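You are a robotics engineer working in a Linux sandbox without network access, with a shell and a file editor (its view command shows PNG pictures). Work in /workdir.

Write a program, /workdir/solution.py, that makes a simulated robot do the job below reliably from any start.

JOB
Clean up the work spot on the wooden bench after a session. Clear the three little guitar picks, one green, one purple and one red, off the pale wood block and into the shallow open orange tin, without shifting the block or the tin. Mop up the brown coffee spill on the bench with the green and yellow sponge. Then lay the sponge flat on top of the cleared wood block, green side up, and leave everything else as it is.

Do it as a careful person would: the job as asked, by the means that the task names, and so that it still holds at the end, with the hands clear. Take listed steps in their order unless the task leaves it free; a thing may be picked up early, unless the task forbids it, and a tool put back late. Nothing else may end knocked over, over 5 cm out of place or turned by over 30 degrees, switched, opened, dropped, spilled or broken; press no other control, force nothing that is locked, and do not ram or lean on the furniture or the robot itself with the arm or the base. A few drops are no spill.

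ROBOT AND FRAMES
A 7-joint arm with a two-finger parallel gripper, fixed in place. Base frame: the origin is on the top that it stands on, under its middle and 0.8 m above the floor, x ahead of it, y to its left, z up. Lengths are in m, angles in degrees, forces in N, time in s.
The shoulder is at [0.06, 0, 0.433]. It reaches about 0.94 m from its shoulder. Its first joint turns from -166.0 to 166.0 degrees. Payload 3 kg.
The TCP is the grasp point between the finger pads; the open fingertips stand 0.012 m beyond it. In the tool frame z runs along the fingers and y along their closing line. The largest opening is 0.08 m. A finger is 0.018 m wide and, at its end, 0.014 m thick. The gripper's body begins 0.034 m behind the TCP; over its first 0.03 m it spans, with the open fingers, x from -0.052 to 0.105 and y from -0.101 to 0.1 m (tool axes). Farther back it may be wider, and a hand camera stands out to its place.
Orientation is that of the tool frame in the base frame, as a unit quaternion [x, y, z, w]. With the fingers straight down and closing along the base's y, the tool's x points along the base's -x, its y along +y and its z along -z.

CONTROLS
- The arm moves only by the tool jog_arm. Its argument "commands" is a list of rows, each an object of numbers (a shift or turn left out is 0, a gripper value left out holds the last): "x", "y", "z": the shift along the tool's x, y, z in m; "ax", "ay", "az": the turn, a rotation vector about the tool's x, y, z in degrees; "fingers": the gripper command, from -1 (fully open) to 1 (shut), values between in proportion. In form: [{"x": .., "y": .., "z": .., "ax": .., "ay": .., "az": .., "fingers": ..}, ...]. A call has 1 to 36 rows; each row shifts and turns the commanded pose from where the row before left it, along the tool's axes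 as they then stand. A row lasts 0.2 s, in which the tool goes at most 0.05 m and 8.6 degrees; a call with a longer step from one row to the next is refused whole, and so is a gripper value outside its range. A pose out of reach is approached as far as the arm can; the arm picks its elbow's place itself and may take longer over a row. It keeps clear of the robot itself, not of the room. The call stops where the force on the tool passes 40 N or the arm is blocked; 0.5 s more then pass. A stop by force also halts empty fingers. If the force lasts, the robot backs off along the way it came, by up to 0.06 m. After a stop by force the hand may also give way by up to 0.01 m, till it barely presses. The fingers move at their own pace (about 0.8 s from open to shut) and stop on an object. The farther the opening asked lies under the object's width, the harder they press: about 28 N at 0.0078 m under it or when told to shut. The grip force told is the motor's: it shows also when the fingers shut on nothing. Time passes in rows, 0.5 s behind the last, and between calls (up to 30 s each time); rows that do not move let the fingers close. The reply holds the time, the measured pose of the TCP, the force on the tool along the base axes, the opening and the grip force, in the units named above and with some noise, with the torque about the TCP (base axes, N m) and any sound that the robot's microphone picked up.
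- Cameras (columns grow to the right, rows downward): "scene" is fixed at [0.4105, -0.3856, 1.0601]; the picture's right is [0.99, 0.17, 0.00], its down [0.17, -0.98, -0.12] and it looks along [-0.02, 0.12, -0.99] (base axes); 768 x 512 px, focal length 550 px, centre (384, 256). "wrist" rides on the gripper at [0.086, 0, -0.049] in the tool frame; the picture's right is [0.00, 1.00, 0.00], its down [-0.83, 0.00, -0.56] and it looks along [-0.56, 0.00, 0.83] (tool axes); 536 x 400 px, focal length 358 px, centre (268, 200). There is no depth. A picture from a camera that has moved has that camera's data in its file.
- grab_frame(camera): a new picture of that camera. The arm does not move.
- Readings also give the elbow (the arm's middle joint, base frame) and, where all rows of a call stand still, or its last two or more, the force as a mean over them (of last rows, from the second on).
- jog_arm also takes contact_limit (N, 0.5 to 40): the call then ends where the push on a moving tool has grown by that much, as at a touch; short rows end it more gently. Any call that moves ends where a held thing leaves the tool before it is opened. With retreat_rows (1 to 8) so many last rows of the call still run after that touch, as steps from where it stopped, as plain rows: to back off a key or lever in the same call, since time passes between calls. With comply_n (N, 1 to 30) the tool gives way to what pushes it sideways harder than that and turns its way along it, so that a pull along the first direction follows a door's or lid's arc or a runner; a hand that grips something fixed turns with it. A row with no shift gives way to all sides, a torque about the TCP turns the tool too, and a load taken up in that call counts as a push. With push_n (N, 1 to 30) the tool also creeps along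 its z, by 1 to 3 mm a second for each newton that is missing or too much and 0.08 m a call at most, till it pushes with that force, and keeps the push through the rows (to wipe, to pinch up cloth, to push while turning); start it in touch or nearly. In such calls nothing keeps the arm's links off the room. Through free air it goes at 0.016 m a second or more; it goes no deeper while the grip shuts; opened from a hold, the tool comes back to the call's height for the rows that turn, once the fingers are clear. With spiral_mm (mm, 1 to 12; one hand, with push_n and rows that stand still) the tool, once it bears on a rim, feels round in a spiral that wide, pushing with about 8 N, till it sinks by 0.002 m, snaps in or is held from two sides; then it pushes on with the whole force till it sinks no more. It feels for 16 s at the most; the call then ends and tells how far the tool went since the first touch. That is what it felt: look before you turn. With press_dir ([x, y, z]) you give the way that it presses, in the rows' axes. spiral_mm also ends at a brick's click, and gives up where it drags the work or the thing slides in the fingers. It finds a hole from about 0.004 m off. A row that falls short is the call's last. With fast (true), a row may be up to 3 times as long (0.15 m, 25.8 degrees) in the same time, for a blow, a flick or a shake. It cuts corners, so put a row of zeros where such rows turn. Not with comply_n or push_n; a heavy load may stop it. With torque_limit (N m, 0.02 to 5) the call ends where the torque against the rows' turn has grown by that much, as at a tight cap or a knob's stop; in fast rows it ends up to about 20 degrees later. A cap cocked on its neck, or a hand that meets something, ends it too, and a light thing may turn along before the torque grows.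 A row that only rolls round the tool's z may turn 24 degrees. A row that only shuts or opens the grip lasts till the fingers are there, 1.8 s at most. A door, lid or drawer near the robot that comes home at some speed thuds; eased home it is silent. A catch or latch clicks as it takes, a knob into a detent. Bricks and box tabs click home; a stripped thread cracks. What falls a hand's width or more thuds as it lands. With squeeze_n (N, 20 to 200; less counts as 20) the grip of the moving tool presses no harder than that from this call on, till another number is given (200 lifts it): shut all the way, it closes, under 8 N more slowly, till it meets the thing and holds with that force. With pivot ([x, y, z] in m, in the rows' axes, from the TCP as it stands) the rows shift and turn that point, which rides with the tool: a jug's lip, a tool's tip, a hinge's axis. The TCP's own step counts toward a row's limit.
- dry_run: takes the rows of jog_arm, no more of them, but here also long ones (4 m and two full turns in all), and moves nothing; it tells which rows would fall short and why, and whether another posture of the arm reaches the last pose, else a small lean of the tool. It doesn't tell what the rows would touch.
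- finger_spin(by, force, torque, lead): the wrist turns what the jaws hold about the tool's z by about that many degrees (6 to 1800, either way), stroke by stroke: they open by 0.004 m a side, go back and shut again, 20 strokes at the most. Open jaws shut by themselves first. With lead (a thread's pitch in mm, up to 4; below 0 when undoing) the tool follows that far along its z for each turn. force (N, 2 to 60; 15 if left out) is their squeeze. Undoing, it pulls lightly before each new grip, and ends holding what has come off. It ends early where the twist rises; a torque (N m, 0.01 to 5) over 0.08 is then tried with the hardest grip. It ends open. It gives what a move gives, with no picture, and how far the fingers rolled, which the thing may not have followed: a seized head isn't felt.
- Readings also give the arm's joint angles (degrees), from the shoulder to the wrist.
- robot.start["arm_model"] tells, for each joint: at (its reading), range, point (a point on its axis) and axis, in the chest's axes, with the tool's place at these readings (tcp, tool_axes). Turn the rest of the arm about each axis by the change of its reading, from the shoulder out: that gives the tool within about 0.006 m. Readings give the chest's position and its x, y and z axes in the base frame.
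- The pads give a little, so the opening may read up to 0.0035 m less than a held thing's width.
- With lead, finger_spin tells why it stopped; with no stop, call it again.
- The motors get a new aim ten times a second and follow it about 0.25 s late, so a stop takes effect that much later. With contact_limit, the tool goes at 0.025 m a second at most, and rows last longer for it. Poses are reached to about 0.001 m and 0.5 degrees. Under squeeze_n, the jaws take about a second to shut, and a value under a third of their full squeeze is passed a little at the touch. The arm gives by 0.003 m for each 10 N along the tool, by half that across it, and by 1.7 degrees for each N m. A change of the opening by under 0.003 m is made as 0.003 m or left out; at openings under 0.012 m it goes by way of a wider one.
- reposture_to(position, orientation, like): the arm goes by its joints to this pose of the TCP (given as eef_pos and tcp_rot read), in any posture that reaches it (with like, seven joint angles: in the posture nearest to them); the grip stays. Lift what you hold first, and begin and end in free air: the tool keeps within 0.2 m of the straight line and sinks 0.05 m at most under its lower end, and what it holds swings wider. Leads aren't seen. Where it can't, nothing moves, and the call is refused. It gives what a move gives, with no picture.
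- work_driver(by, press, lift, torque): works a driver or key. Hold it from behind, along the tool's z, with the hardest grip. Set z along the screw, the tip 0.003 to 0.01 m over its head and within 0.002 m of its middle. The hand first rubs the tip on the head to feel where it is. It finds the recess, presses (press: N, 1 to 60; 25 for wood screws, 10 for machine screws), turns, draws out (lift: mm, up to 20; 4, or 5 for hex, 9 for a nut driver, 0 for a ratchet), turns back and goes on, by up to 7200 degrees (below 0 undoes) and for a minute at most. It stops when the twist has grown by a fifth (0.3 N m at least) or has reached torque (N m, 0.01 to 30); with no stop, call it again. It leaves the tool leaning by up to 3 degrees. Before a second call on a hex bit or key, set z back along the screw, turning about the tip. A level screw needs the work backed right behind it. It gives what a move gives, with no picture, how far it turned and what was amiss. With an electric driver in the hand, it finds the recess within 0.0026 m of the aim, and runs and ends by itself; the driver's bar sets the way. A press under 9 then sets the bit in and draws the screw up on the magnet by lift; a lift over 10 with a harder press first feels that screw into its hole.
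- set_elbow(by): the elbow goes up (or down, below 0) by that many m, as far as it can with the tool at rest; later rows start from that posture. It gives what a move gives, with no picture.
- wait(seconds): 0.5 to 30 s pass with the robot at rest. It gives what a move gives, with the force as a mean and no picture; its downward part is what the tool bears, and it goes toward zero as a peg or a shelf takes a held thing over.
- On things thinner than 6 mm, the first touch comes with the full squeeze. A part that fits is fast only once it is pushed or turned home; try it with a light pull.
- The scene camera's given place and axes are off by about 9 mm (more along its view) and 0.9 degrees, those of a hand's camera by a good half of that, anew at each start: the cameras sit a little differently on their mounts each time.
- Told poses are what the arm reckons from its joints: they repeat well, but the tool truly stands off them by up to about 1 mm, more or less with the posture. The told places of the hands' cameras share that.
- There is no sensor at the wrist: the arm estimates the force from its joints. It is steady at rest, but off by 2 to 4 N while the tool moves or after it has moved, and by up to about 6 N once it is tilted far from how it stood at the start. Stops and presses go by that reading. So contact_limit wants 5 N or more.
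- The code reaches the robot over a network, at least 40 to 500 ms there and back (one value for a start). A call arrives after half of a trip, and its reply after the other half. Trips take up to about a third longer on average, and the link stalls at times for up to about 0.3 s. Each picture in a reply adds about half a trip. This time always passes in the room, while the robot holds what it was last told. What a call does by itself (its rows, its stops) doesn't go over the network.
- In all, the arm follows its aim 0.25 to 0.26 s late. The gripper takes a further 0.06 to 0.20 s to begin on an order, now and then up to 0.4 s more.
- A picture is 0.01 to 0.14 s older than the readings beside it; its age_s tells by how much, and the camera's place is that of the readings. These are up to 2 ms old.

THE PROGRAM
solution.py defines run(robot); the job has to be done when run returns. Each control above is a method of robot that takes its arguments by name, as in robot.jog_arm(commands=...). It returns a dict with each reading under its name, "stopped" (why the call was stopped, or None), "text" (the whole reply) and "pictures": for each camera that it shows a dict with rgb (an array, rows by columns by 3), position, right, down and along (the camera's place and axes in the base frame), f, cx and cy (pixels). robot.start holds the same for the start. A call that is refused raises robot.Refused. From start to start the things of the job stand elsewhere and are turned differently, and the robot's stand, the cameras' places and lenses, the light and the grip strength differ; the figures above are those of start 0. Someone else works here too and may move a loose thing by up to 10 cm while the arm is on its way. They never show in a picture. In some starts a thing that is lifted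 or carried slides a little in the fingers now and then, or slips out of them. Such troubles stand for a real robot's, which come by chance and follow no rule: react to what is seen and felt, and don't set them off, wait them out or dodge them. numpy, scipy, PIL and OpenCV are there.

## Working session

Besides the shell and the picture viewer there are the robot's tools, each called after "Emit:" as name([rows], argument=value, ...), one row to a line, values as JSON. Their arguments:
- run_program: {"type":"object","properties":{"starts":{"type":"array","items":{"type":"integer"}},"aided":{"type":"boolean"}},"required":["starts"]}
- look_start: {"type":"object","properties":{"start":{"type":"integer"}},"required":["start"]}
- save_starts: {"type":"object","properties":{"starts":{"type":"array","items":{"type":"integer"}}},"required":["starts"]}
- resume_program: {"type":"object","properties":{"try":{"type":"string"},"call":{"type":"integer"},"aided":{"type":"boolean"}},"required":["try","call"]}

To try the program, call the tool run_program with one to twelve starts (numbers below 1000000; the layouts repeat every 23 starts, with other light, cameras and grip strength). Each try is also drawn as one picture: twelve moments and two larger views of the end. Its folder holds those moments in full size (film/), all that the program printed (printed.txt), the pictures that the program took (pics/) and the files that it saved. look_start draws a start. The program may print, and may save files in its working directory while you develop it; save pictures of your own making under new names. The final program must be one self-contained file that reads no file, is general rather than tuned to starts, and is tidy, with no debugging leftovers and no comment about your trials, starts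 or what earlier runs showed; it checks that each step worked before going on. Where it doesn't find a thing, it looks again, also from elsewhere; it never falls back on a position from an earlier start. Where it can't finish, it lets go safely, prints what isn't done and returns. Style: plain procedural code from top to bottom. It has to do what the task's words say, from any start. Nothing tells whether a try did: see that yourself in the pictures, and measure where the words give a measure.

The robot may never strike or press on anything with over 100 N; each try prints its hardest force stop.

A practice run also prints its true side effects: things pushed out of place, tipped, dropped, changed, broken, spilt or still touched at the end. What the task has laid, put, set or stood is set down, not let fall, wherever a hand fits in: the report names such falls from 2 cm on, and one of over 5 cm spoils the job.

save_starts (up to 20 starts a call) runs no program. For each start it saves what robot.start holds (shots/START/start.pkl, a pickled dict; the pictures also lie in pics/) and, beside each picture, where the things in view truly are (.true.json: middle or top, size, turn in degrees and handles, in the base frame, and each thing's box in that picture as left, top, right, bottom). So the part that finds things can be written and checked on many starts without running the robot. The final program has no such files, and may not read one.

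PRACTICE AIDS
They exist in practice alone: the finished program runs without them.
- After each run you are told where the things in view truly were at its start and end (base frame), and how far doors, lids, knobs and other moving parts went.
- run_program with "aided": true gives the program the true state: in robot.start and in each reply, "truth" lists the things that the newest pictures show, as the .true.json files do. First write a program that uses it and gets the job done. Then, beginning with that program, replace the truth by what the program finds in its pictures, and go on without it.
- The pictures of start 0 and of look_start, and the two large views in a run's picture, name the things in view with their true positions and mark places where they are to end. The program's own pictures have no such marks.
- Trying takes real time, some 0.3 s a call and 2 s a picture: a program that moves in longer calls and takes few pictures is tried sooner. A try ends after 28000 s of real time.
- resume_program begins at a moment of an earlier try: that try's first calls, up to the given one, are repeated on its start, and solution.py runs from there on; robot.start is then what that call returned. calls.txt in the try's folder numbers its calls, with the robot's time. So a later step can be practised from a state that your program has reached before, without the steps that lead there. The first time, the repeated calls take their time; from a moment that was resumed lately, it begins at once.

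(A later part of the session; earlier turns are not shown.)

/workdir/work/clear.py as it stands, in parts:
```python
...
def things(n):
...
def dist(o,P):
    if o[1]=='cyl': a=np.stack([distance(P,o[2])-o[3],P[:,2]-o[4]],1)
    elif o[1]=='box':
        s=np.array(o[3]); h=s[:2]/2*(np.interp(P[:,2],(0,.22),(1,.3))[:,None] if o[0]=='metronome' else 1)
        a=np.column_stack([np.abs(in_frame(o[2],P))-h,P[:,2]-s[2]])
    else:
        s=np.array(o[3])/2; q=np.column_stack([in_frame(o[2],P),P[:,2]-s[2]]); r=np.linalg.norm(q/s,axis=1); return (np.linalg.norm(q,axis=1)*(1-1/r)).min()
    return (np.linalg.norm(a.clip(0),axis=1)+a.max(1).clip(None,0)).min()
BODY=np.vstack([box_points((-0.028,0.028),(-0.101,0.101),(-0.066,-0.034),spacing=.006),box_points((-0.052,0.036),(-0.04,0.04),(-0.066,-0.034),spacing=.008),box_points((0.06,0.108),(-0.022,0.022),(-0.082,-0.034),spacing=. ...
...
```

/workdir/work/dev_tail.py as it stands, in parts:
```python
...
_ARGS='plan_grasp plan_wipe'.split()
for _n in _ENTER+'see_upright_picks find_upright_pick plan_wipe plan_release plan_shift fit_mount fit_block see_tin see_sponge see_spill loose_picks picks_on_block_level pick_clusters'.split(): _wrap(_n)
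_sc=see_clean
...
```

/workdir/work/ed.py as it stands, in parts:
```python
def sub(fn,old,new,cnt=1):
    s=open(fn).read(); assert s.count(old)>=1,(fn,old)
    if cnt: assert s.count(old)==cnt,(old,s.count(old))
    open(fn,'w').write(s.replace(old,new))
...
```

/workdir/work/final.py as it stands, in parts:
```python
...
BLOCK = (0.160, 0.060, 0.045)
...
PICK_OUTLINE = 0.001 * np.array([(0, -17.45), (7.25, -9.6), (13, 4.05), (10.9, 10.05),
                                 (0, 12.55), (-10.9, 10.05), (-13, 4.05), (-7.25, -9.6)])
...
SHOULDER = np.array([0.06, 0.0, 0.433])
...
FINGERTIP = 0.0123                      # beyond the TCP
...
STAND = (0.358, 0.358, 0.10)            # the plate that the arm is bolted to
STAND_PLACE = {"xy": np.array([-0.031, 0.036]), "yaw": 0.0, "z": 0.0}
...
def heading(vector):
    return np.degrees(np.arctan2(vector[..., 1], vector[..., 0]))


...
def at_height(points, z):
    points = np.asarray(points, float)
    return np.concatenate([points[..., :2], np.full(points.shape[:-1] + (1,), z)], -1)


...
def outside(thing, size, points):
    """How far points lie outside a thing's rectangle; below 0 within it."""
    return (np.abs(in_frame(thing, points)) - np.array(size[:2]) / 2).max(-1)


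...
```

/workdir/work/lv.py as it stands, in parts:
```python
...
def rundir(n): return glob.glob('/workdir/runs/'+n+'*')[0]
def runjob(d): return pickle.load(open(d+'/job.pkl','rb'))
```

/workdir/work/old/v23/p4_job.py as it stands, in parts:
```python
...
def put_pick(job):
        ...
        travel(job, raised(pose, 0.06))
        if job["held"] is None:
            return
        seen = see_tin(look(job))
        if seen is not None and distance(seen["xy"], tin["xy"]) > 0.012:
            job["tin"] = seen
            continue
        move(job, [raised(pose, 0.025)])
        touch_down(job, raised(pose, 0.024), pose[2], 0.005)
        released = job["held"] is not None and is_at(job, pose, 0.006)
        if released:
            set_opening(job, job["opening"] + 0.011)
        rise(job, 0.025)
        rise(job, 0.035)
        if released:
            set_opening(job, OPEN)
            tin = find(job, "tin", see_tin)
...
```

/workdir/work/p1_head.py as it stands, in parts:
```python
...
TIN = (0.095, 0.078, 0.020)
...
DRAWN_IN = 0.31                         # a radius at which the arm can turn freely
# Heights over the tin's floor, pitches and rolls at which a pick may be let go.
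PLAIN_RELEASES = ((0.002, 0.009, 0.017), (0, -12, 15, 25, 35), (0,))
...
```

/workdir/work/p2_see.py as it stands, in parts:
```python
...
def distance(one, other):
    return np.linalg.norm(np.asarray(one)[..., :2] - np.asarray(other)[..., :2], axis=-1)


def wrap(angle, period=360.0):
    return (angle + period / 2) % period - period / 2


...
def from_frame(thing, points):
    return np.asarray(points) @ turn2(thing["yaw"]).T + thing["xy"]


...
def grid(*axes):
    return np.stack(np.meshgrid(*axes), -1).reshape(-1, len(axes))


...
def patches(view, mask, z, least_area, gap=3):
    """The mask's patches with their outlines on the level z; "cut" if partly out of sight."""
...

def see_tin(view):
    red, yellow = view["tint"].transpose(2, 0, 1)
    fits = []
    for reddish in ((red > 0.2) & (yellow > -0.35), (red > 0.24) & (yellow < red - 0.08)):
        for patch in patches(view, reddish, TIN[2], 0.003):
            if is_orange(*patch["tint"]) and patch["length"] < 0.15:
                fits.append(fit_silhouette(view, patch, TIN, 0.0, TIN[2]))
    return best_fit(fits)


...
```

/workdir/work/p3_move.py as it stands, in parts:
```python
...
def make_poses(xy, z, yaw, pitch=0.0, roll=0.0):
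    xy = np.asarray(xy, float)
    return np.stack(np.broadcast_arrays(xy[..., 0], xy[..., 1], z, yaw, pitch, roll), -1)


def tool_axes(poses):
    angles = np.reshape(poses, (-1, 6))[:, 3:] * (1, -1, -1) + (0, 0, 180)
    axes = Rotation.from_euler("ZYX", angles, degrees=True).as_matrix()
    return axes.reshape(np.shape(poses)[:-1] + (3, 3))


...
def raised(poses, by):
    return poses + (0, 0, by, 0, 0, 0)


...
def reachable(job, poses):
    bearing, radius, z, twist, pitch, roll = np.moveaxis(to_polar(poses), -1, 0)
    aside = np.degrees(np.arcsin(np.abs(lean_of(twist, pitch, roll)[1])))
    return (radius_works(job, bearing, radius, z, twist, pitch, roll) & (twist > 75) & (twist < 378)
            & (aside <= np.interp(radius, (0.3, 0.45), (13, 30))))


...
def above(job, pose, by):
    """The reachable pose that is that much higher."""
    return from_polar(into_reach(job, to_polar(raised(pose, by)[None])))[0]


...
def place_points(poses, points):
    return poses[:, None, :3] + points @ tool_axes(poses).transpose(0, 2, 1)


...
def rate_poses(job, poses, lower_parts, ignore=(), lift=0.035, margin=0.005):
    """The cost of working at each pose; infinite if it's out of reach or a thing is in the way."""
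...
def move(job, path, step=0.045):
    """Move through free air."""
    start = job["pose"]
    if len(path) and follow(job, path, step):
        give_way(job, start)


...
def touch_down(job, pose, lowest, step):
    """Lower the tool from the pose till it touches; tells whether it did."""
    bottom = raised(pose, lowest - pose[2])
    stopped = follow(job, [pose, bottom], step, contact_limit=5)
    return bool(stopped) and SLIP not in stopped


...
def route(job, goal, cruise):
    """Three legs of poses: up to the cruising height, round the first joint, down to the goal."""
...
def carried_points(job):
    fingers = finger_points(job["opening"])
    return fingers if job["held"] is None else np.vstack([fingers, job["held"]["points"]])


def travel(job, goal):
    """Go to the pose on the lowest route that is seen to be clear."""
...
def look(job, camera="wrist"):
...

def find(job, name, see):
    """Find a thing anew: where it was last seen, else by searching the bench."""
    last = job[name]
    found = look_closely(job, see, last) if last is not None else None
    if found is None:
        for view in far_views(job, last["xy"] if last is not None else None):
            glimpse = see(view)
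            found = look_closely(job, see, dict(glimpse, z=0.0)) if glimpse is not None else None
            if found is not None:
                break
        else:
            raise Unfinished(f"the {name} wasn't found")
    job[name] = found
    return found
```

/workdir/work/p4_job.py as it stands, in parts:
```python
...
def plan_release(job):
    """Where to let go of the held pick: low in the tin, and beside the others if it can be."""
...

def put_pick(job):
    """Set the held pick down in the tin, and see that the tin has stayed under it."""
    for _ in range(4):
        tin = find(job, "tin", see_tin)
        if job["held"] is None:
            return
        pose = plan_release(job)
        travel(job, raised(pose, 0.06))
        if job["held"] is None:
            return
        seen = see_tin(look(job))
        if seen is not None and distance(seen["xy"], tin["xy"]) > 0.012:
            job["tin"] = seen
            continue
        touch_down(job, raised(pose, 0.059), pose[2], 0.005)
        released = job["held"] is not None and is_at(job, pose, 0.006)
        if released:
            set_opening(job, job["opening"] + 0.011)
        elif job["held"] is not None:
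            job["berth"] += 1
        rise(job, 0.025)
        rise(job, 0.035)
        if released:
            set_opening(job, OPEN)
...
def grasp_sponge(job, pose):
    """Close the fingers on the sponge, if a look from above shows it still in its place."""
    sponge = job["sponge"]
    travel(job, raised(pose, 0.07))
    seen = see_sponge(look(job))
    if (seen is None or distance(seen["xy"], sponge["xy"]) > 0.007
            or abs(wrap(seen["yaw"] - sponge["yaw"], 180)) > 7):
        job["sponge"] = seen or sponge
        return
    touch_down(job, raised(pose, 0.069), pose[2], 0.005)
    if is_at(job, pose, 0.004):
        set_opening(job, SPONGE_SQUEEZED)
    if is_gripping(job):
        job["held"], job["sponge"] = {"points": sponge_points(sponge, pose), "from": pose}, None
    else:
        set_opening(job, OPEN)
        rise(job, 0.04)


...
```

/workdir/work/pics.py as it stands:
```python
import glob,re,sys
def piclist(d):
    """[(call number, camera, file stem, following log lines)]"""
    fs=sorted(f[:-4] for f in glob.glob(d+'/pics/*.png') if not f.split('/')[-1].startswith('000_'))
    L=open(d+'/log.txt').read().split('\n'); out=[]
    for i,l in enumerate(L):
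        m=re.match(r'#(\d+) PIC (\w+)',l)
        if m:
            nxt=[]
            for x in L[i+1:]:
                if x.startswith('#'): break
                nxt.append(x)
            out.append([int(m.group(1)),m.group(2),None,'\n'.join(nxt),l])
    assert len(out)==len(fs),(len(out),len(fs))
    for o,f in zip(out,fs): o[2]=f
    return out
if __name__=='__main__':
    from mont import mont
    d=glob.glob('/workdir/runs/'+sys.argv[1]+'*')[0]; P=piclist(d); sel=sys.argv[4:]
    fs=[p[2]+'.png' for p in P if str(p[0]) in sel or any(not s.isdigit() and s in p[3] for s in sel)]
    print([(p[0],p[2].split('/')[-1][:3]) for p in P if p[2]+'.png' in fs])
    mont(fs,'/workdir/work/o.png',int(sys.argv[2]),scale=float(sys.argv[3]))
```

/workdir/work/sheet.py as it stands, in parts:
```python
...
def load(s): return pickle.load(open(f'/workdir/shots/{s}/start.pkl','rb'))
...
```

```bash
cd /workdir/work; cat lv.py; cat inject.py; cat build.sh; python3 - <<'E'
import pickle,numpy as np
L=pickle.load(open('lay.pkl','rb'))
print(type(L), len(L))
k=list(L)[0] if isinstance(L,dict) else 0
print(L[k])
E
```

```text
import sys,pickle,json,glob
exec(open('/workdir/work/final.py').read())
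from PIL import Image
from pics import piclist
def loadview(stem,mount=None):
    j=json.load(open(stem+'.json')); j['rgb']=np.array(Image.open(stem+'.png').convert('RGB')); v=make_view(j)
    return (remount(v,mount) if mount is not None and 'wrist' in stem else v),j['rgb']
def rundir(n): return glob.glob('/workdir/runs/'+n+'*')[0]
def runjob(d): return pickle.load(open(d+'/job.pkl','rb'))


# ---- dev only: drops and wrong beliefs, to exercise the recovery
_rng=np.random.default_rng(); _S={'held':None,'left':None,'pick':0,'sponge':0}
_get=_R.__getattr__
def _ga(s,n):
    g=_get(s,n)
    def h(**k):
        job=_JOB.get('job')
        if job and n!='grab_frame' and job['held'] is not None:
            kind='sponge' if len(job['held']['points'])>20 else 'pick'
            if job['held'] is not _S['held']:
                _S['held']=job['held']; _S['left']=int(_rng.integers(*WHEN[kind])) if _S[kind]<DROPS[kind] else None
            if _S['left'] is not None:
                _S['left']-=1
                if _S['left']<=0 and job['pose'][2]>.04:
                    _S['left']=None; _S[kind]+=1; _log('INJECT drop',kind,_s(job['pose']))
                    f=lambda o:[{'fingers':float(1-2*o/OPEN)}]
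                    s._r.jog_arm(commands=f(min(OPEN,job['opening']+(.012 if kind=='pick' else .04)))); s._r.jog_arm(commands=f(job['opening']))
        return g(**k)
    return h
_R.__getattr__=_ga
def _fool(name,what,nth=1):
    f=globals()[name]; c=[0]
    def g(job,*a,**k):
        c[0]+=1
        if c[0]==nth and job[what] is not None:
            d=towards(_rng.uniform(0,360))*_rng.uniform(.05,.1); job[what]=dict(job[what],xy=job[what]['xy']+d,yaw=job[what]['yaw']+_rng.uniform(-20,20)); _log('INJECT fool',what,_s(d))
        return f(job,*a,**k)
    globals()[name]=g
def _force_search():
    global clear_picks
    f=clear_picks
    def clear_picks(job):
        r=f(job); _log('FORCED SEARCH')
        spots=[job['block']['xy']+(.02,.01),job['block']['xy'],job['tin']['xy']][1:]
        views=[look_at(job,s,0.,.2,twists=[t]) for t,s in itertools.product((180,275,95,360),spots)]
        _log('FORCED RESULT',_s(find_upright_pick(job,views))); return r

def _bumps(p,most):
    global follow
    f=follow; c=[0]
    def follow(job,path,step=0.045,**touch):
        if not touch and sys._getframe(1).f_code.co_name=='move' and c[0]<most and _rng.random()<p*(2 if job['held'] is not None else 1):
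            c[0]+=1; _log('INJECT bump',_s(job['pose']),'held' if job['held'] is not None else '')
            f(job,path[:(len(path)+1)//2],step); return 'stopped in row 1: force'
        return f(job,path,step,**touch)
import sys
#!/bin/bash
# build.sh [final | "python lines for injection"]
cd /workdir/work
cat p1_head.py p2_see.py p3_move.py p4_job.py > final.py
if [ "$1" = final ]; then cp final.py ../solution.py; else cat final.py dev_tail.py > ../solution.py
  if [ -n "$1" ]; then cat inject.py >> ../solution.py; echo "$1" >> ../solution.py; fi; fi
python3 -m py_compile ../solution.py && wc -l final.py
<class 'dict'> 23
{('guitar pick', 0.43, -0.2): {'name': 'guitar pick', 'centre': [0.433, -0.195, 0.046], 'size': [0.026, 0.03, 0.002], 'yaw': -140.0, 'tilt': 0, 'foot_top_z': [0.045, 0.047], 'box': [419, 217, 433, 233]}, ('orange pick tin', 0.31, -0.17): {'name': 'orange pick tin', 'centre': [0.309, -0.17, 0.01], 'size': [0.078, 0.095, 0.02], 'yaw': 140.0, 'tilt': 0, 'foot_top_z': [0.0, 0.02], 'box': [331, 174, 392, 234]}, ('guitar pick', 0.46, -0.24): {'name': 'guitar pick', 'centre': [0.463, -0.244, 0.046], 'size': [0.026, 0.03, 0.002], 'yaw': -45.0, 'tilt': 0, 'foot_top_z': [0.045, 0.047], 'box': [430, 243, 445, 258]}, ('guitar pick', 0.5, -0.28): {'name': 'guitar pick', 'centre': [0.499, -0.279, 0.046], 'size': [0.026, 0.03, 0.002], 'yaw': -45.0, 'tilt': 0, 'foot_top_z': [0.045, 0.047], 'box': [446, 265, 461, 280]}, ('sponge', 0.66, -0.53): {'name': 'sponge', 'centre': [0.66, -0.528, 0.016], 'corners': [[0.678, -0.477, 0.003], [0.606, -0.531, 0.017], [0.642, -0.579, 0.003], [0.714, -0.525, 0.003]], 'top_z': 0.032, 'box': [486, 397, 549, 453]}, ('wood block', 0.47, -0.24): {'name': 'wood block', 'centre': [0.465, -0.242, 0.023], 'size': [0.16, 0.06, 0.045], 'yaw':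 -45.0, 'tilt': 0, 'foot_top_z': [0.0, 0.045], 'box': [400, 210, 474, 296]}, ('backup drive copy key', 0.6, -0.13): {'name': 'backup drive copy key', 'centre': [0.599, -0.129, 0.053], 'handles': [[0.599, -0.129, 0.056]], 'moves': 'slides', 'axis': [0.0, 0.0, -1.0], 'now': -0.0, 'shut_open': [0.0, 0.002], 'box': [367, 101, 384, 112]}, ('mug', 0.52, 0.11): {'name': 'mug', 'centre': [0.523, 0.113, 0.048], 'size': [0.116, 0.078, 0.095], 'yaw': -5.0, 'tilt': 0, 'foot_top_z': [0.0, 0.095], 'handles': [[0.577, 0.109, 0.056]], 'box': [183, 0, 250, 69]}, ('backup drive erase key', 0.65, -0.18): {'name': 'backup drive erase key', 'centre': [0.648, -0.179, 0.053], 'handles': [[0.648, -0.179, 0.056]], 'moves': 'slides', 'axis': [0.0, 0.0, -1.0], 'now': -0.0, 'shut_open': [0.0, 0.002], 'box': [416, 104, 433, 114]}, ('backup drive', 0.67, -0.11): {'name': 'backup drive', 'centre': [0.665, -0.113, 0.025], 'size': [0.13, 0.17, 0.05], 'yaw': -45.0, 'tilt': 0, 'foot_top_z': [0.0, 0.05], 'box': [354, 18, 449, 140]}, ('rechargeable cell', 0.32, -0.05): {'name': 'rechargeable cell', 'centre': [0.319, -0.053, 0.006], 'size': [0.013, 0.05, 0.013], 'yaw': -45.0, 'tilt': 0, 'foot_top_z': [0.0, 0.013], 'box': [190, 185, 203, 220]}, ('rechargeable cell', 0.29, -0.03): {'name': 'rechargeable cell', 'centre': [0.293, -0.028, 0.006], 'size': [0.013, 0.05, 0.013], 'yaw': -45.0, 'tilt': 0, 'foot_top_z': [0.0, 0.013], 'box': [165, 184, 179, 219]}, ('rechargeable cell', 0.27, -0.0): {'name': 'rechargeable cell', 'centre': [0.268, -0.002, 0.006], 'size': [0.013, 0.05, 0.013], 'yaw': -45.0, 'tilt': 0, 'foot_top_z': [0.0, 0.013], 'box': [140, 182, 154, 217]}, ('cell charger refresh key', 0.34, 0.18): {'name': 'cell charger refresh key', 'centre': [0.337, 0.181, 0.033], 'handles': [[0.337, 0.181, 0.036]], 'moves':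 'slides', 'axis': [0.0, 0.0, -1.0], 'now': -0.0, 'shut_open': [0.0, 0.002], 'box': [95, 72, 110, 78]}, ('rechargeable cell', 0.24, 0.02): {'name': 'rechargeable cell', 'centre': [0.242, 0.023, 0.006], 'size': [0.013, 0.05, 0.013], 'yaw': -45.0, 'tilt': 0, 'foot_top_z': [0.0, 0.013], 'box': [115, 181, 130, 216]}, ('cell tester test key', 0.2, 0.09): {'name': 'cell tester test key', 'centre': [0.204, 0.094, 0.031], 'handles': [[0.204, 0.094, 0.034]], 'moves': 'slides', 'axis': [0.0, 0.0, -1.0], 'now': -0.0, 'shut_open': [0.0, 0.002], 'box': [58, 167, 72, 180]}, ('metronome tempo weight', 0.75, -0.35): {'name': 'metronome tempo weight', 'centre': [0.751, -0.352, 0.14], 'handles': [[0.75, -0.353, 0.14]], 'moves': 'slides', 'axis': [0.0, 0.0, 1.0], 'now': 0.04, 'shut_open': [0.0, 0.075], 'box': [609, 282, 625, 295]}, ('egg shaker', 0.61, -0.36): {'name': 'egg shaker', 'centre': [0.613, -0.362, 0.02], 'size': [0.042, 0.056, 0.039], 'yaw': -15.0, 'tilt': 0, 'foot_top_z': [0.0, 0.039], 'box': [452, 182, 486, 215]}, ('cell charger', 0.34, 0.24): {'name': 'cell charger', 'centre': [0.339, 0.241, 0.015], 'size': [0.135, 0.115, 0.03], 'yaw': -45.0, 'tilt': 0, 'foot_top_z': [0.0, 0.03], 'box': [84, 406, 151, 496]}, ('cell tester', 0.2, 0.12): {'name': 'cell tester', 'centre': [0.203, 0.118, 0.014], 'size': [0.1, 0.09, 0.028], 'yaw': -45.0, 'tilt': 0, 'foot_top_z': [0.0, 0.028], 'box': [153, 456, 230, 512]}, ('cell charger cord', 0.48, 0.32): {'name': 'cell charger cord', 'centre': [0.482, 0.324, 0.033], 'corners': [[0.538, 0.34, 0.108], [0.381, 0.282, 0.016], [0.381, 0.282, 0.016], [0.538, 0.34, 0.122]], 'top_z': 0.122}}
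```

```bash
cd /workdir/work; cat pics.py; python3 pics.py 040_start220 3 0.7 66 69 95; ls -la o.png
```

```text
import glob,re,sys
def piclist(d):
    """[(call number, camera, file stem, following log lines)]"""
    fs=sorted(f[:-4] for f in glob.glob(d+'/pics/*.png') if not f.split('/')[-1].startswith('000_'))
    L=open(d+'/log.txt').read().split('\n'); out=[]
    for i,l in enumerate(L):
        m=re.match(r'#(\d+) PIC (\w+)',l)
        if m:
            nxt=[]
            for x in L[i+1:]:
                if x.startswith('#'): break
                nxt.append(x)
            out.append([int(m.group(1)),m.group(2),None,'\n'.join(nxt),l])
    assert len(out)==len(fs),(len(out),len(fs))
    for o,f in zip(out,fs): o[2]=f
    return out
if __name__=='__main__':
    from mont import mont
    d=glob.glob('/workdir/runs/'+sys.argv[1]+'*')[0]; P=piclist(d); sel=sys.argv[4:]
    fs=[p[2]+'.png' for p in P if str(p[0]) in sel or any(not s.isdigit() and s in p[3] for s in sel)]
    print([(p[0],p[2].split('/')[-1][:3]) for p in P if p[2]+'.png' in fs])
    mont(fs,'/workdir/work/o.png',int(sys.argv[2]),scale=float(sys.argv[3]))
[(66, '079'), (69, '082'), (95, '113')]
-rw-r--r-- 1 agent agent 418113 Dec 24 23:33 o.png
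```

View /workdir/work/o.png

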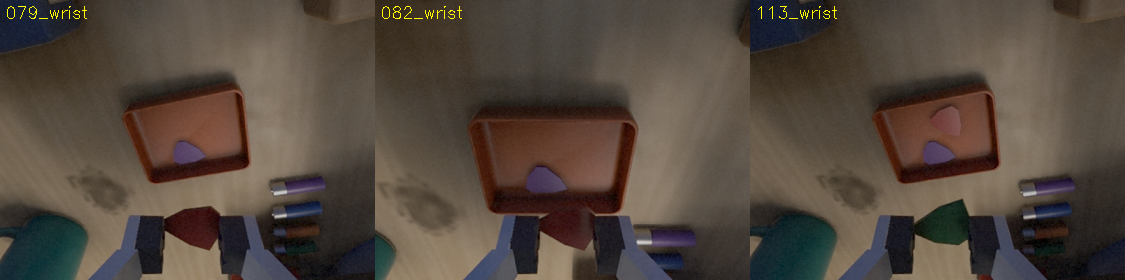

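```bash
cd /workdir/work; cat ed.py; python3 - <<'E'
from ed import *
sub('p4_job.py','''def put_pick(job):
    """Set the held pick down in the tin, and see that the tin has stayed under it."""
    for _ in range(4):
        tin = find(job, "tin", see_tin)
        if job["held"] is None:
            return
        pose = plan_release(job)
        travel(job, raised(pose, 0.06))
        if job["held"] is None:
            return
        seen = see_tin(look(job))
        if seen is not None and distance(seen["xy"], tin["xy"]) > 0.012:
            job["tin"] = seen
            continue
        touch_down(job, raised(pose, 0.059), pose[2], 0.005)
''','''def plan_entry(job, hover):
    """The pose from which the pick goes level to the hover: beside the tin, if there is room."""
    sides = grid((-1, -0.5, 0, 0.5, 1), (-1, -0.5, 0, 0.5, 1))
    spots = sides[np.abs(sides).max(1) == 1] * (np.array(TIN[:2]) / 2 + 0.03)
    entries = np.vstack([hover, make_poses(from_frame(job["tin"], spots), *hover[2:])])
    ways = np.linspace(entries, hover, 6, axis=1)
    risks = rate_poses(job, ways.reshape(-1, 6), carried_points(job), ("tin",), 0.0, 0.01)
    costs = 3 * risks.reshape(len(ways), -1).max(1) + distance(entries, job["pose"]) / 0.03
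    costs[0] += 4
    return entries[np.argmin(costs)]


def put_pick(job):
    """Set the held pick down in the tin, and see that the tin has stayed under it."""
    for tries in range(4):
        tin = find(job, "tin", see_tin) if tries else job["tin"]
        if job["held"] is None:
            return
        pose = plan_release(job)
        hover = raised(pose, max(OVER_TIN - pose[2], 0.012))
        travel(job, plan_entry(job, hover))
        if job["held"] is None:
            return
        move(job, [hover], step=0.025)
        seen = see_tin(look(job), least_area=0.001)
        if seen is None and not tries or seen is not None and has_moved(tin, seen):
            continue
        touch_down(job, raised(hover, -0.001), pose[2], 0.005)
''')
sub('p4_job.py','''    if (seen is None or distance(seen["xy"], sponge["xy"]) > 0.007
            or abs(wrap(seen["yaw"] - sponge["yaw"], 180)) > 7):
''','''    if seen is None or has_moved(sponge, seen):
''')
sub('p3_move.py','''def find(job, name, see):''','''def has_moved(thing, seen):
    turn = abs(wrap(seen["yaw"] - thing["yaw"], 180))
    return distance(seen["xy"], thing["xy"]) > 0.007 or turn > 7


def find(job, name, see):''')
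sub('p2_see.py','def see_tin(view):','def see_tin(view, least_area=0.003):')
sub('p2_see.py','patches(view, reddish, TIN[2], 0.003)','patches(view, reddish, TIN[2], least_area)')
sub('p1_head.py','''# Heights over the tin's floor''','''OVER_TIN = 0.06                         # the TCP's height while it carries a pick over the tin
# Heights over the tin's floor''')
E
sed -i 's/plan_wipe plan_release plan_shift/plan_wipe plan_release plan_entry plan_shift/' dev_tail.py; ./build.sh; cat t_b1.py
```

```text
def sub(fn,old,new,cnt=1):
    s=open(fn).read(); assert s.count(old)>=1,(fn,old)
    if cnt: assert s.count(old)==cnt,(old,s.count(old))
    open(fn,'w').write(s.replace(old,new))
def between(fn,a,b,new):
    s=open(fn).read(); i=s.index(a); j=s.index(b,i+1); open(fn,'w').write(s[:i]+new+s[j:])
1713 final.py
exec(open('clear.py').read().split("if __name__")[0])
from multiprocessing import Pool
cv2.setNumThreads(1)
def f(d):
    job=runjob(d); n=int(d.split('start')[1])%23; O=things(n); out=[]
    if job['tin'] is None or job['block'] is None: return d,[]
    rng=np.random.default_rng(1)
    job['sponge']=None; job['opening']=.021
    pk={'xy':np.zeros(2),'yaw':113.}; p0=make_poses((0,0),FINGERTIP,0.)
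    job['held']={'points':(at_height(from_frame(pk,PICK_OUTLINE),0.)-p0[:3])@tool_axes(p0)}
    for berth in(0,2):
        job['berth']=berth; res=[]; rng=np.random.default_rng(1)
        for k in range(6):
            if k%3==0: job['delivered']=[]
            job['pose']=make_poses(job['tin']['xy'],.13,heading(job['tin']['xy']-SHOULDER[:2])+rng.uniform(90,360))
            p=plan_release(job); job['delivered'].append(p[:2]-job['tin']['xy'])
            P=place_points(p[None],BODY)[0]; c=min((dist(o,P),o[0]) for o in O)
            res.append((c[0],c[1],p[2],p[4],p[5]))
        out.append(res)
    return d,out
D=[d for r in('032','033','036','022') for d in sorted(glob.glob('/workdir/runs/%s*'%r)) if os.path.exists(d+'/job.pkl')]
with Pool(2) as p:
    for d,out in sorted(p.map(f,D),key=lambda r:int(r[0].split('start')[1])%23):
        print(d.split('/')[-1].ljust(14),'L%-2d'%(int(d.split('start')[1])%23),' | '.join('%3.0f %-7s z%.0f p%2.0f r%2.0f'%(min(r)[0]*1000,min(r)[1][:7],max(x[2] for x in r)*1000,max(abs(x[3]) for x in r),max(abs(x[4]) for x in r)) for r in out))
```

```bash
cd /workdir/work; python3 - <<'E'
from ed import *
sub('p4_job.py','''        travel(job, plan_entry(job, hover))
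        if job["held"] is None:
            return
        move(job, [hover], step=0.025)
        seen = see_tin(look(job), least_area=0.001)
        if seen is None and not tries or seen is not None and has_moved(tin, seen):
            continue
''','''        travel(job, hover if tries else plan_entry(job, hover))
        if job["held"] is None:
            return
        if not tries:
            move(job, [hover], step=0.025)
            if has_moved(tin, see_tin(look(job), least_area=0.001)):
                continue
''')
sub('p4_job.py','''    if seen is None or has_moved(sponge, seen):
''','''    if has_moved(sponge, seen):
''')
sub('p3_move.py','''    turn = abs(wrap(seen["yaw"] - thing["yaw"], 180))
    return distance(seen["xy"], thing["xy"]) > 0.007 or turn > 7
''','''    return (seen is None or distance(seen["xy"], thing["xy"]) > 0.007
            or abs(wrap(seen["yaw"] - thing["yaw"], 180)) > 7)
''')
E
./build.sh
cat > t_b3.py <<'E'
exec(open('clear.py').read().split("if __name__")[0])
from multiprocessing import Pool
cv2.setNumThreads(1)
def f(d):
    job=runjob(d); n=int(d.split('start')[1])%23; O=things(n); res=[]
    if job['tin'] is None or job['block'] is None: return d,[]
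    job['sponge']=None; job['opening']=.021; job['berth']=2
    pk={'xy':np.zeros(2),'yaw':113.}; p0=make_poses((0,0),FINGERTIP,0.)
    job['held']={'points':(at_height(from_frame(pk,PICK_OUTLINE),0.)-p0[:3])@tool_axes(p0)}
    rng=np.random.default_rng(1)
    for k in range(6):
        if k%3==0: job['delivered']=[]
        xy=from_frame(job['block'],((k%3-1)*.05,0))
        job['pose']=make_poses(xy,.087,heading(xy-SHOULDER[:2])+rng.uniform(90,360))
        p=plan_release(job); job['delivered'].append(p[:2]-job['tin']['xy'])
        hover=raised(p,max(OVER_TIN-p[2],.012)); e=plan_entry(job,hover)
        W=np.linspace(e,hover,8); P=place_points(W,np.vstack([BODY,carried_points(job)])).reshape(-1,3); c=min((dist(o,P),o[0]) for o in O)
        legs=np.vstack(route(job,e,.087)[1:2]) 
        cross=(outside(job['tin'],TIN,legs)<.012).any() if len(legs) else False
        res.append('%s%s%3.0f %-5s'%('D' if distance(e,hover)<.001 else 's','X' if cross else ' ',c[0]*1000,c[1][:5]))
    return d,res
D=[d for r in('032','033','036','040') for d in sorted(glob.glob('/workdir/runs/%s*'%r)) if os.path.exists(d+'/job.pkl')]
with Pool(2) as p:
    for d,out in sorted(p.map(f,D),key=lambda r:int(r[0].split('start')[1])%23):
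        print(d.split('/')[-1].ljust(14),'L%-2d'%(int(d.split('start')[1])%23),'|'.join(out))
E
python3 t_b3.py
```

```text
1713 final.py
032_start1127  L0  s  81 recha|s  66 recha|s  94 recha|s  66 recha|s  94 recha|s  66 recha
033_start1081  L0  s  93 recha|s  70 recha|s  69 recha|s  70 recha|s  85 recha|s  93 recha
033_start1129  L2  s  59 backu|s  52 mug  |s  29 mug  |s  50 mug  |s  33 mug  |s  44 mug  
032_start1084  L3  DX 58 recha|s  61 recha|DX 73 recha|DX 52 recha|DX 73 recha|DX 58 recha
032_start1107  L3  DX 57 recha|s  60 recha|DX 72 recha|DX 51 recha|DX 72 recha|DX 57 recha
033_start1131  L4  s  44 mug  |s  46 mug  |DX 29 mug  |DX 23 mug  |DX 63 mug  |s  38 mug  
036_start211   L4  s  45 mug  |s  28 mug  |s  45 mug  |s  28 mug  |s  45 mug  |DX 36 mug  
032_start1040  L5  DX100 recha|DX101 recha|DX114 recha|DX101 recha|DX100 recha|DX114 recha
032_start1132  L5  DX102 recha|DX 96 recha|DX114 recha|DX102 recha|DX 96 recha|DX114 recha
033_start1017  L5  DX102 recha|DX 97 recha|DX107 recha|DX102 recha|DX 97 recha|DX107 recha
033_start1063  L5  DX102 recha|DX 96 recha|DX106 recha|DX102 recha|DX 96 recha|DX106 recha
040_start212   L5  DX101 recha|DX 97 recha|DX114 recha|DX101 recha|DX107 recha|DX101 recha
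033_start1133  L6  s  52 backu|s  60 backu|s  55 recha|s  55 recha|DX 51 backu|s  60 backu
040_start213   L6  s  44 backu|s  43 backu|s  60 backu|s  44 backu|s  56 backu|s  48 backu
040_start214   L7  s  84 recha|sX101 recha|s 106 egg  |s  85 recha|s 106 egg  |s  89 egg  
040_start215   L8  sX 61 backu|s  47 backu|s  45 backu|sX 61 backu|s  47 backu|s  45 backu
040_start216   L9  s  35 recha|s  35 recha|s  41 recha|s  35 recha|s  41 recha|s  43 recha
033_start1137  L10 s  86 recha|s  82 recha|s  86 recha|s  81 recha|s  90 recha|s  85 recha
040_start217   L10 s  85 recha|s  82 recha|s  85 recha|s  81 recha|s  90 recha|s  85 recha
032_start1115  L11 s  90 egg  |s  77 egg  |s  83 egg  |s 100 egg  |s 115 backu|s 115 backu
040_start218   L11 s  91 egg  |s  77 egg  |s  84 egg  |s  85 backu|s  91 backu|s  91 backu
033_start1047  L12 s  65 recha|s  70 recha|s  71 recha|s  75 recha|s  61 recha|s  82 recha
033_start1139  L12 s  72 recha|s  68 recha|s  76 recha|s  72 recha|s  69 recha|s  76 recha
040_start219   L12 s  66 recha|s  61 recha|s  65 recha|s  74 recha|s  60 recha|s  69 recha
032_start1071  L13 s  49 backu|s  57 backu|s  56 backu|s  57 backu|s  56 backu|s  50 backu
040_start220   L13 s  62 backu|s  50 backu|s  57 backu|s  58 backu|s  57 backu|s  56 backu
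040_start221   L14 s 104 recha|s 136 egg  |s 135 recha|s 142 egg  |s 136 egg  |s 136 recha
032_start1004  L15 s  62 recha|s  65 recha|s  72 recha|s  65 recha|s  69 recha|s  62 recha
040_start222   L15 s  63 recha|s  66 recha|s  73 recha|s  66 recha|s  70 recha|s  63 recha
036_start200   L16 s  54 backu|s  62 backu|s  58 backu|s  66 recha|s  58 backu|s  62 backu
040_start200   L16 s  50 backu|s  63 backu|DX 51 backu|s  65 backu|DX 58 backu|s  60 backu
032_start1121  L17 s  88 recha|s 100 recha|s  86 recha|s  92 recha|s  91 recha|s  88 recha
032_start1101  L20 s  52 backu|s  53 backu|s  50 backu|s  53 backu|s  47 mug  |s  52 backu
032_start112   L20 s  53 backu|s  47 backu|s  51 backu|s  47 backu|s  48 mug  |s  53 backu
033_start1124  L20 DX 52 backu|s  51 backu|s  51 backu|s  48 mug  |s  51 backu|DX 52 backu
033_start1056  L21 s  52 backu|s  50 backu|s  46 backu|s  52 backu|s  50 backu|s  46 backu
032_start114   L22 s 137 recha|s 121 egg  |s 104 egg  |s 134 egg  |s 121 egg  |s 104 egg  
033_start1103  L22 s 137 recha|s 121 egg  |s 104 egg  |s 129 egg  |s 121 egg  |s 104 egg  
```

```bash
cd /workdir/work; cat > t_b4.py <<'E'
exec(open('clear.py').read().split("if __name__")[0])
np.set_printoptions(precision=3,suppress=True,linewidth=200)
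for nm in sys.argv[1:]:
    d=rundir(nm); job=runjob(d); job['sponge']=None; job['opening']=.021; job['berth']=2
    pk={'xy':np.zeros(2),'yaw':113.}; p0=make_poses((0,0),FINGERTIP,0.)
    job['held']={'points':(at_height(from_frame(pk,PICK_OUTLINE),0.)-p0[:3])@tool_axes(p0)}
    job['delivered']=[]; xy=job['block']['xy']
    job['pose']=make_poses(xy,.087,heading(xy-SHOULDER[:2])+200)
    p=plan_release(job); hover=raised(p,max(OVER_TIN-p[2],.012))
    print(nm,'tin',job['tin']['xy'],round(job['tin']['yaw']),'r',distance(job['tin']['xy'],SHOULDER),'block',xy,round(job['block']['yaw']),'hover',hover)
    sides = grid((-1, -0.5, 0, 0.5, 1), (-1, -0.5, 0, 0.5, 1))
    spots = sides[np.abs(sides).max(1) == 1] * (np.array(TIN[:2]) / 2 + 0.03)
    entries = np.vstack([hover, make_poses(from_frame(job["tin"], spots), *hover[2:])])
    ways = np.linspace(entries, hover, 6, axis=1)
    risks = rate_poses(job, ways.reshape(-1, 6), carried_points(job), ("tin",), 0.0, 0.01).reshape(len(ways),-1).max(1)
    for e,r in zip(entries,risks): print('  ',e[:2],'risk %.2f'%r,'d %.3f'%distance(e,job['pose']),'reach',reachable(job,e),'blk %.3f stand %.3f'%(outside(job['block'],BLOCK,e),outside(STAND_PLACE,STAND,e)))
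E
python3 t_b4.py 040_start212 032_start1084
```

```text
040_start212 tin [0.208 0.18 ] 121 r 0.23305186499337832 block [0.324 0.508] 45 hover [  0.224   0.181   0.06  390.578   0.      0.   ]
   [0.224 0.181] risk inf d 0.342 reach False blk 0.222 stand 0.076
   [0.307 0.148] risk inf d 0.360 reach True blk 0.212 stand 0.159
   [0.287 0.182] risk inf d 0.328 reach True blk 0.177 stand 0.139
   [0.267 0.215] risk inf d 0.298 reach True blk 0.167 stand 0.119
   [0.248 0.248] risk inf d 0.270 reach True blk 0.157 stand 0.100
   [0.228 0.282] risk inf d 0.246 reach True blk 0.148 stand 0.080
   [0.277 0.131] risk inf d 0.380 reach True blk 0.220 stand 0.129
   [0.198 0.264] risk inf d 0.274 reach True blk 0.181 stand 0.050
   [0.247 0.113] risk inf d 0.402 reach False blk 0.253 stand 0.099
   [0.169 0.247] risk inf d 0.304 reach True blk 0.214 stand 0.032
   [0.218 0.096] risk inf d 0.426 reach False blk 0.286 stand 0.070
   [0.139 0.229] risk inf d 0.334 reach False blk 0.248 stand 0.014
   [0.188 0.078] risk inf d 0.451 reach False blk 0.320 stand 0.040
   [0.168 0.112] risk inf d 0.426 reach False blk 0.310 stand 0.020
   [0.149 0.145] risk inf d 0.403 reach False blk 0.301 stand 0.001
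   [0.129 0.178] risk inf d 0.383 reach False blk 0.291 stand -0.019
   [0.109 0.212] risk inf d 0.366 reach False blk 0.281 stand -0.003
032_start1084 tin [0.179 0.268] 146 r 0.293809191853114 block [0.301 0.482] 45 hover [  0.185   0.265   0.06  266.442   0.      0.   ]
   [0.185 0.265] risk inf d 0.246 reach True blk 0.155 stand 0.050
   [0.282 0.283] risk inf d 0.199 reach True blk 0.097 stand 0.134
   [0.25  0.305] risk inf d 0.184 reach True blk 0.081 stand 0.102
   [0.218 0.326] risk inf d 0.177 reach True blk 0.089 stand 0.111
   [0.185 0.347] risk inf d 0.177 reach True blk 0.097 stand 0.132
   [0.153 0.369] risk inf d 0.186 reach True blk 0.104 stand 0.154
   [0.263 0.254] risk inf d 0.230 reach True blk 0.107 stand 0.115
   [0.134 0.34 ] risk inf d 0.219 reach True blk 0.138 stand 0.125
   [0.244 0.226] risk inf d 0.262 reach True blk 0.141 stand 0.096
   [0.115 0.311] risk inf d 0.252 reach True blk 0.172 stand 0.096
   [0.225 0.197] risk inf d 0.295 reach True blk 0.175 stand 0.077
   [0.096 0.283] risk inf d 0.286 reach True blk 0.206 stand 0.068
   [0.206 0.168] risk inf d 0.328 reach False blk 0.209 stand 0.058
   [0.174 0.19 ] risk inf d 0.319 reach False blk 0.217 stand 0.026
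   [0.141 0.211] risk inf d 0.314 reach False blk 0.224 stand -0.004
   [0.109 0.232] risk inf d 0.315 reach False blk 0.232 stand 0.017
   [0.077 0.254] risk inf d 0.320 reach True blk 0.240 stand 0.039
```

```bash
cd /workdir/work; python3 - <<'E'
from ed import *
sub('p4_job.py','''    ways = np.linspace(entries, hover, 6, axis=1)
    risks = rate_poses(job, ways.reshape(-1, 6), carried_points(job), ("tin",), 0.0, 0.01)
''','''    ways = raised(np.linspace(entries, hover, 5, endpoint=False, axis=1), -0.008)
    risks = rate_poses(job, ways.reshape(-1, 6), carried_points(job), ("tin",), lift=0.008)
''')
sub('p4_job.py','''        hover = raised(pose, max(OVER_TIN - pose[2], 0.012))
''','''        hover = above(job, pose, max(OVER_TIN - pose[2], 0.025))
''')
sub('p4_job.py','''touch_down(job, raised(hover, -0.001), pose[2], 0.005)''','''touch_down(job, raised(pose, 0.024), pose[2], 0.005)''')
E
./build.sh; sed -i 's/hover=raised(p,max(OVER_TIN-p\[2\],.012))/hover=above(job,p,max(OVER_TIN-p[2],.025))/' t_b3.py t_b4.py; python3 t_b3.py | grep "[DX]"
```

```text
1713 final.py
036_start211   L4  s  45 mug  |s  28 mug  |DX 45 mug  |s  28 mug  |s  45 mug  |s  36 mug  
040_start214   L7  s  99 egg  |sX101 recha|s 115 egg  |s 115 egg  |s 115 egg  |s  89 egg  
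040_start215   L8  sX 61 backu|s  47 backu|s  45 backu|sX 61 backu|s  47 backu|s  45 backu
040_start200   L16 s  50 backu|DX 63 backu|DX 51 backu|s  63 backu|DX 58 backu|s  57 backu
033_start1124  L20 DX 52 backu|s  51 backu|s  51 backu|s  48 mug  |s  51 backu|DX 52 backu
```

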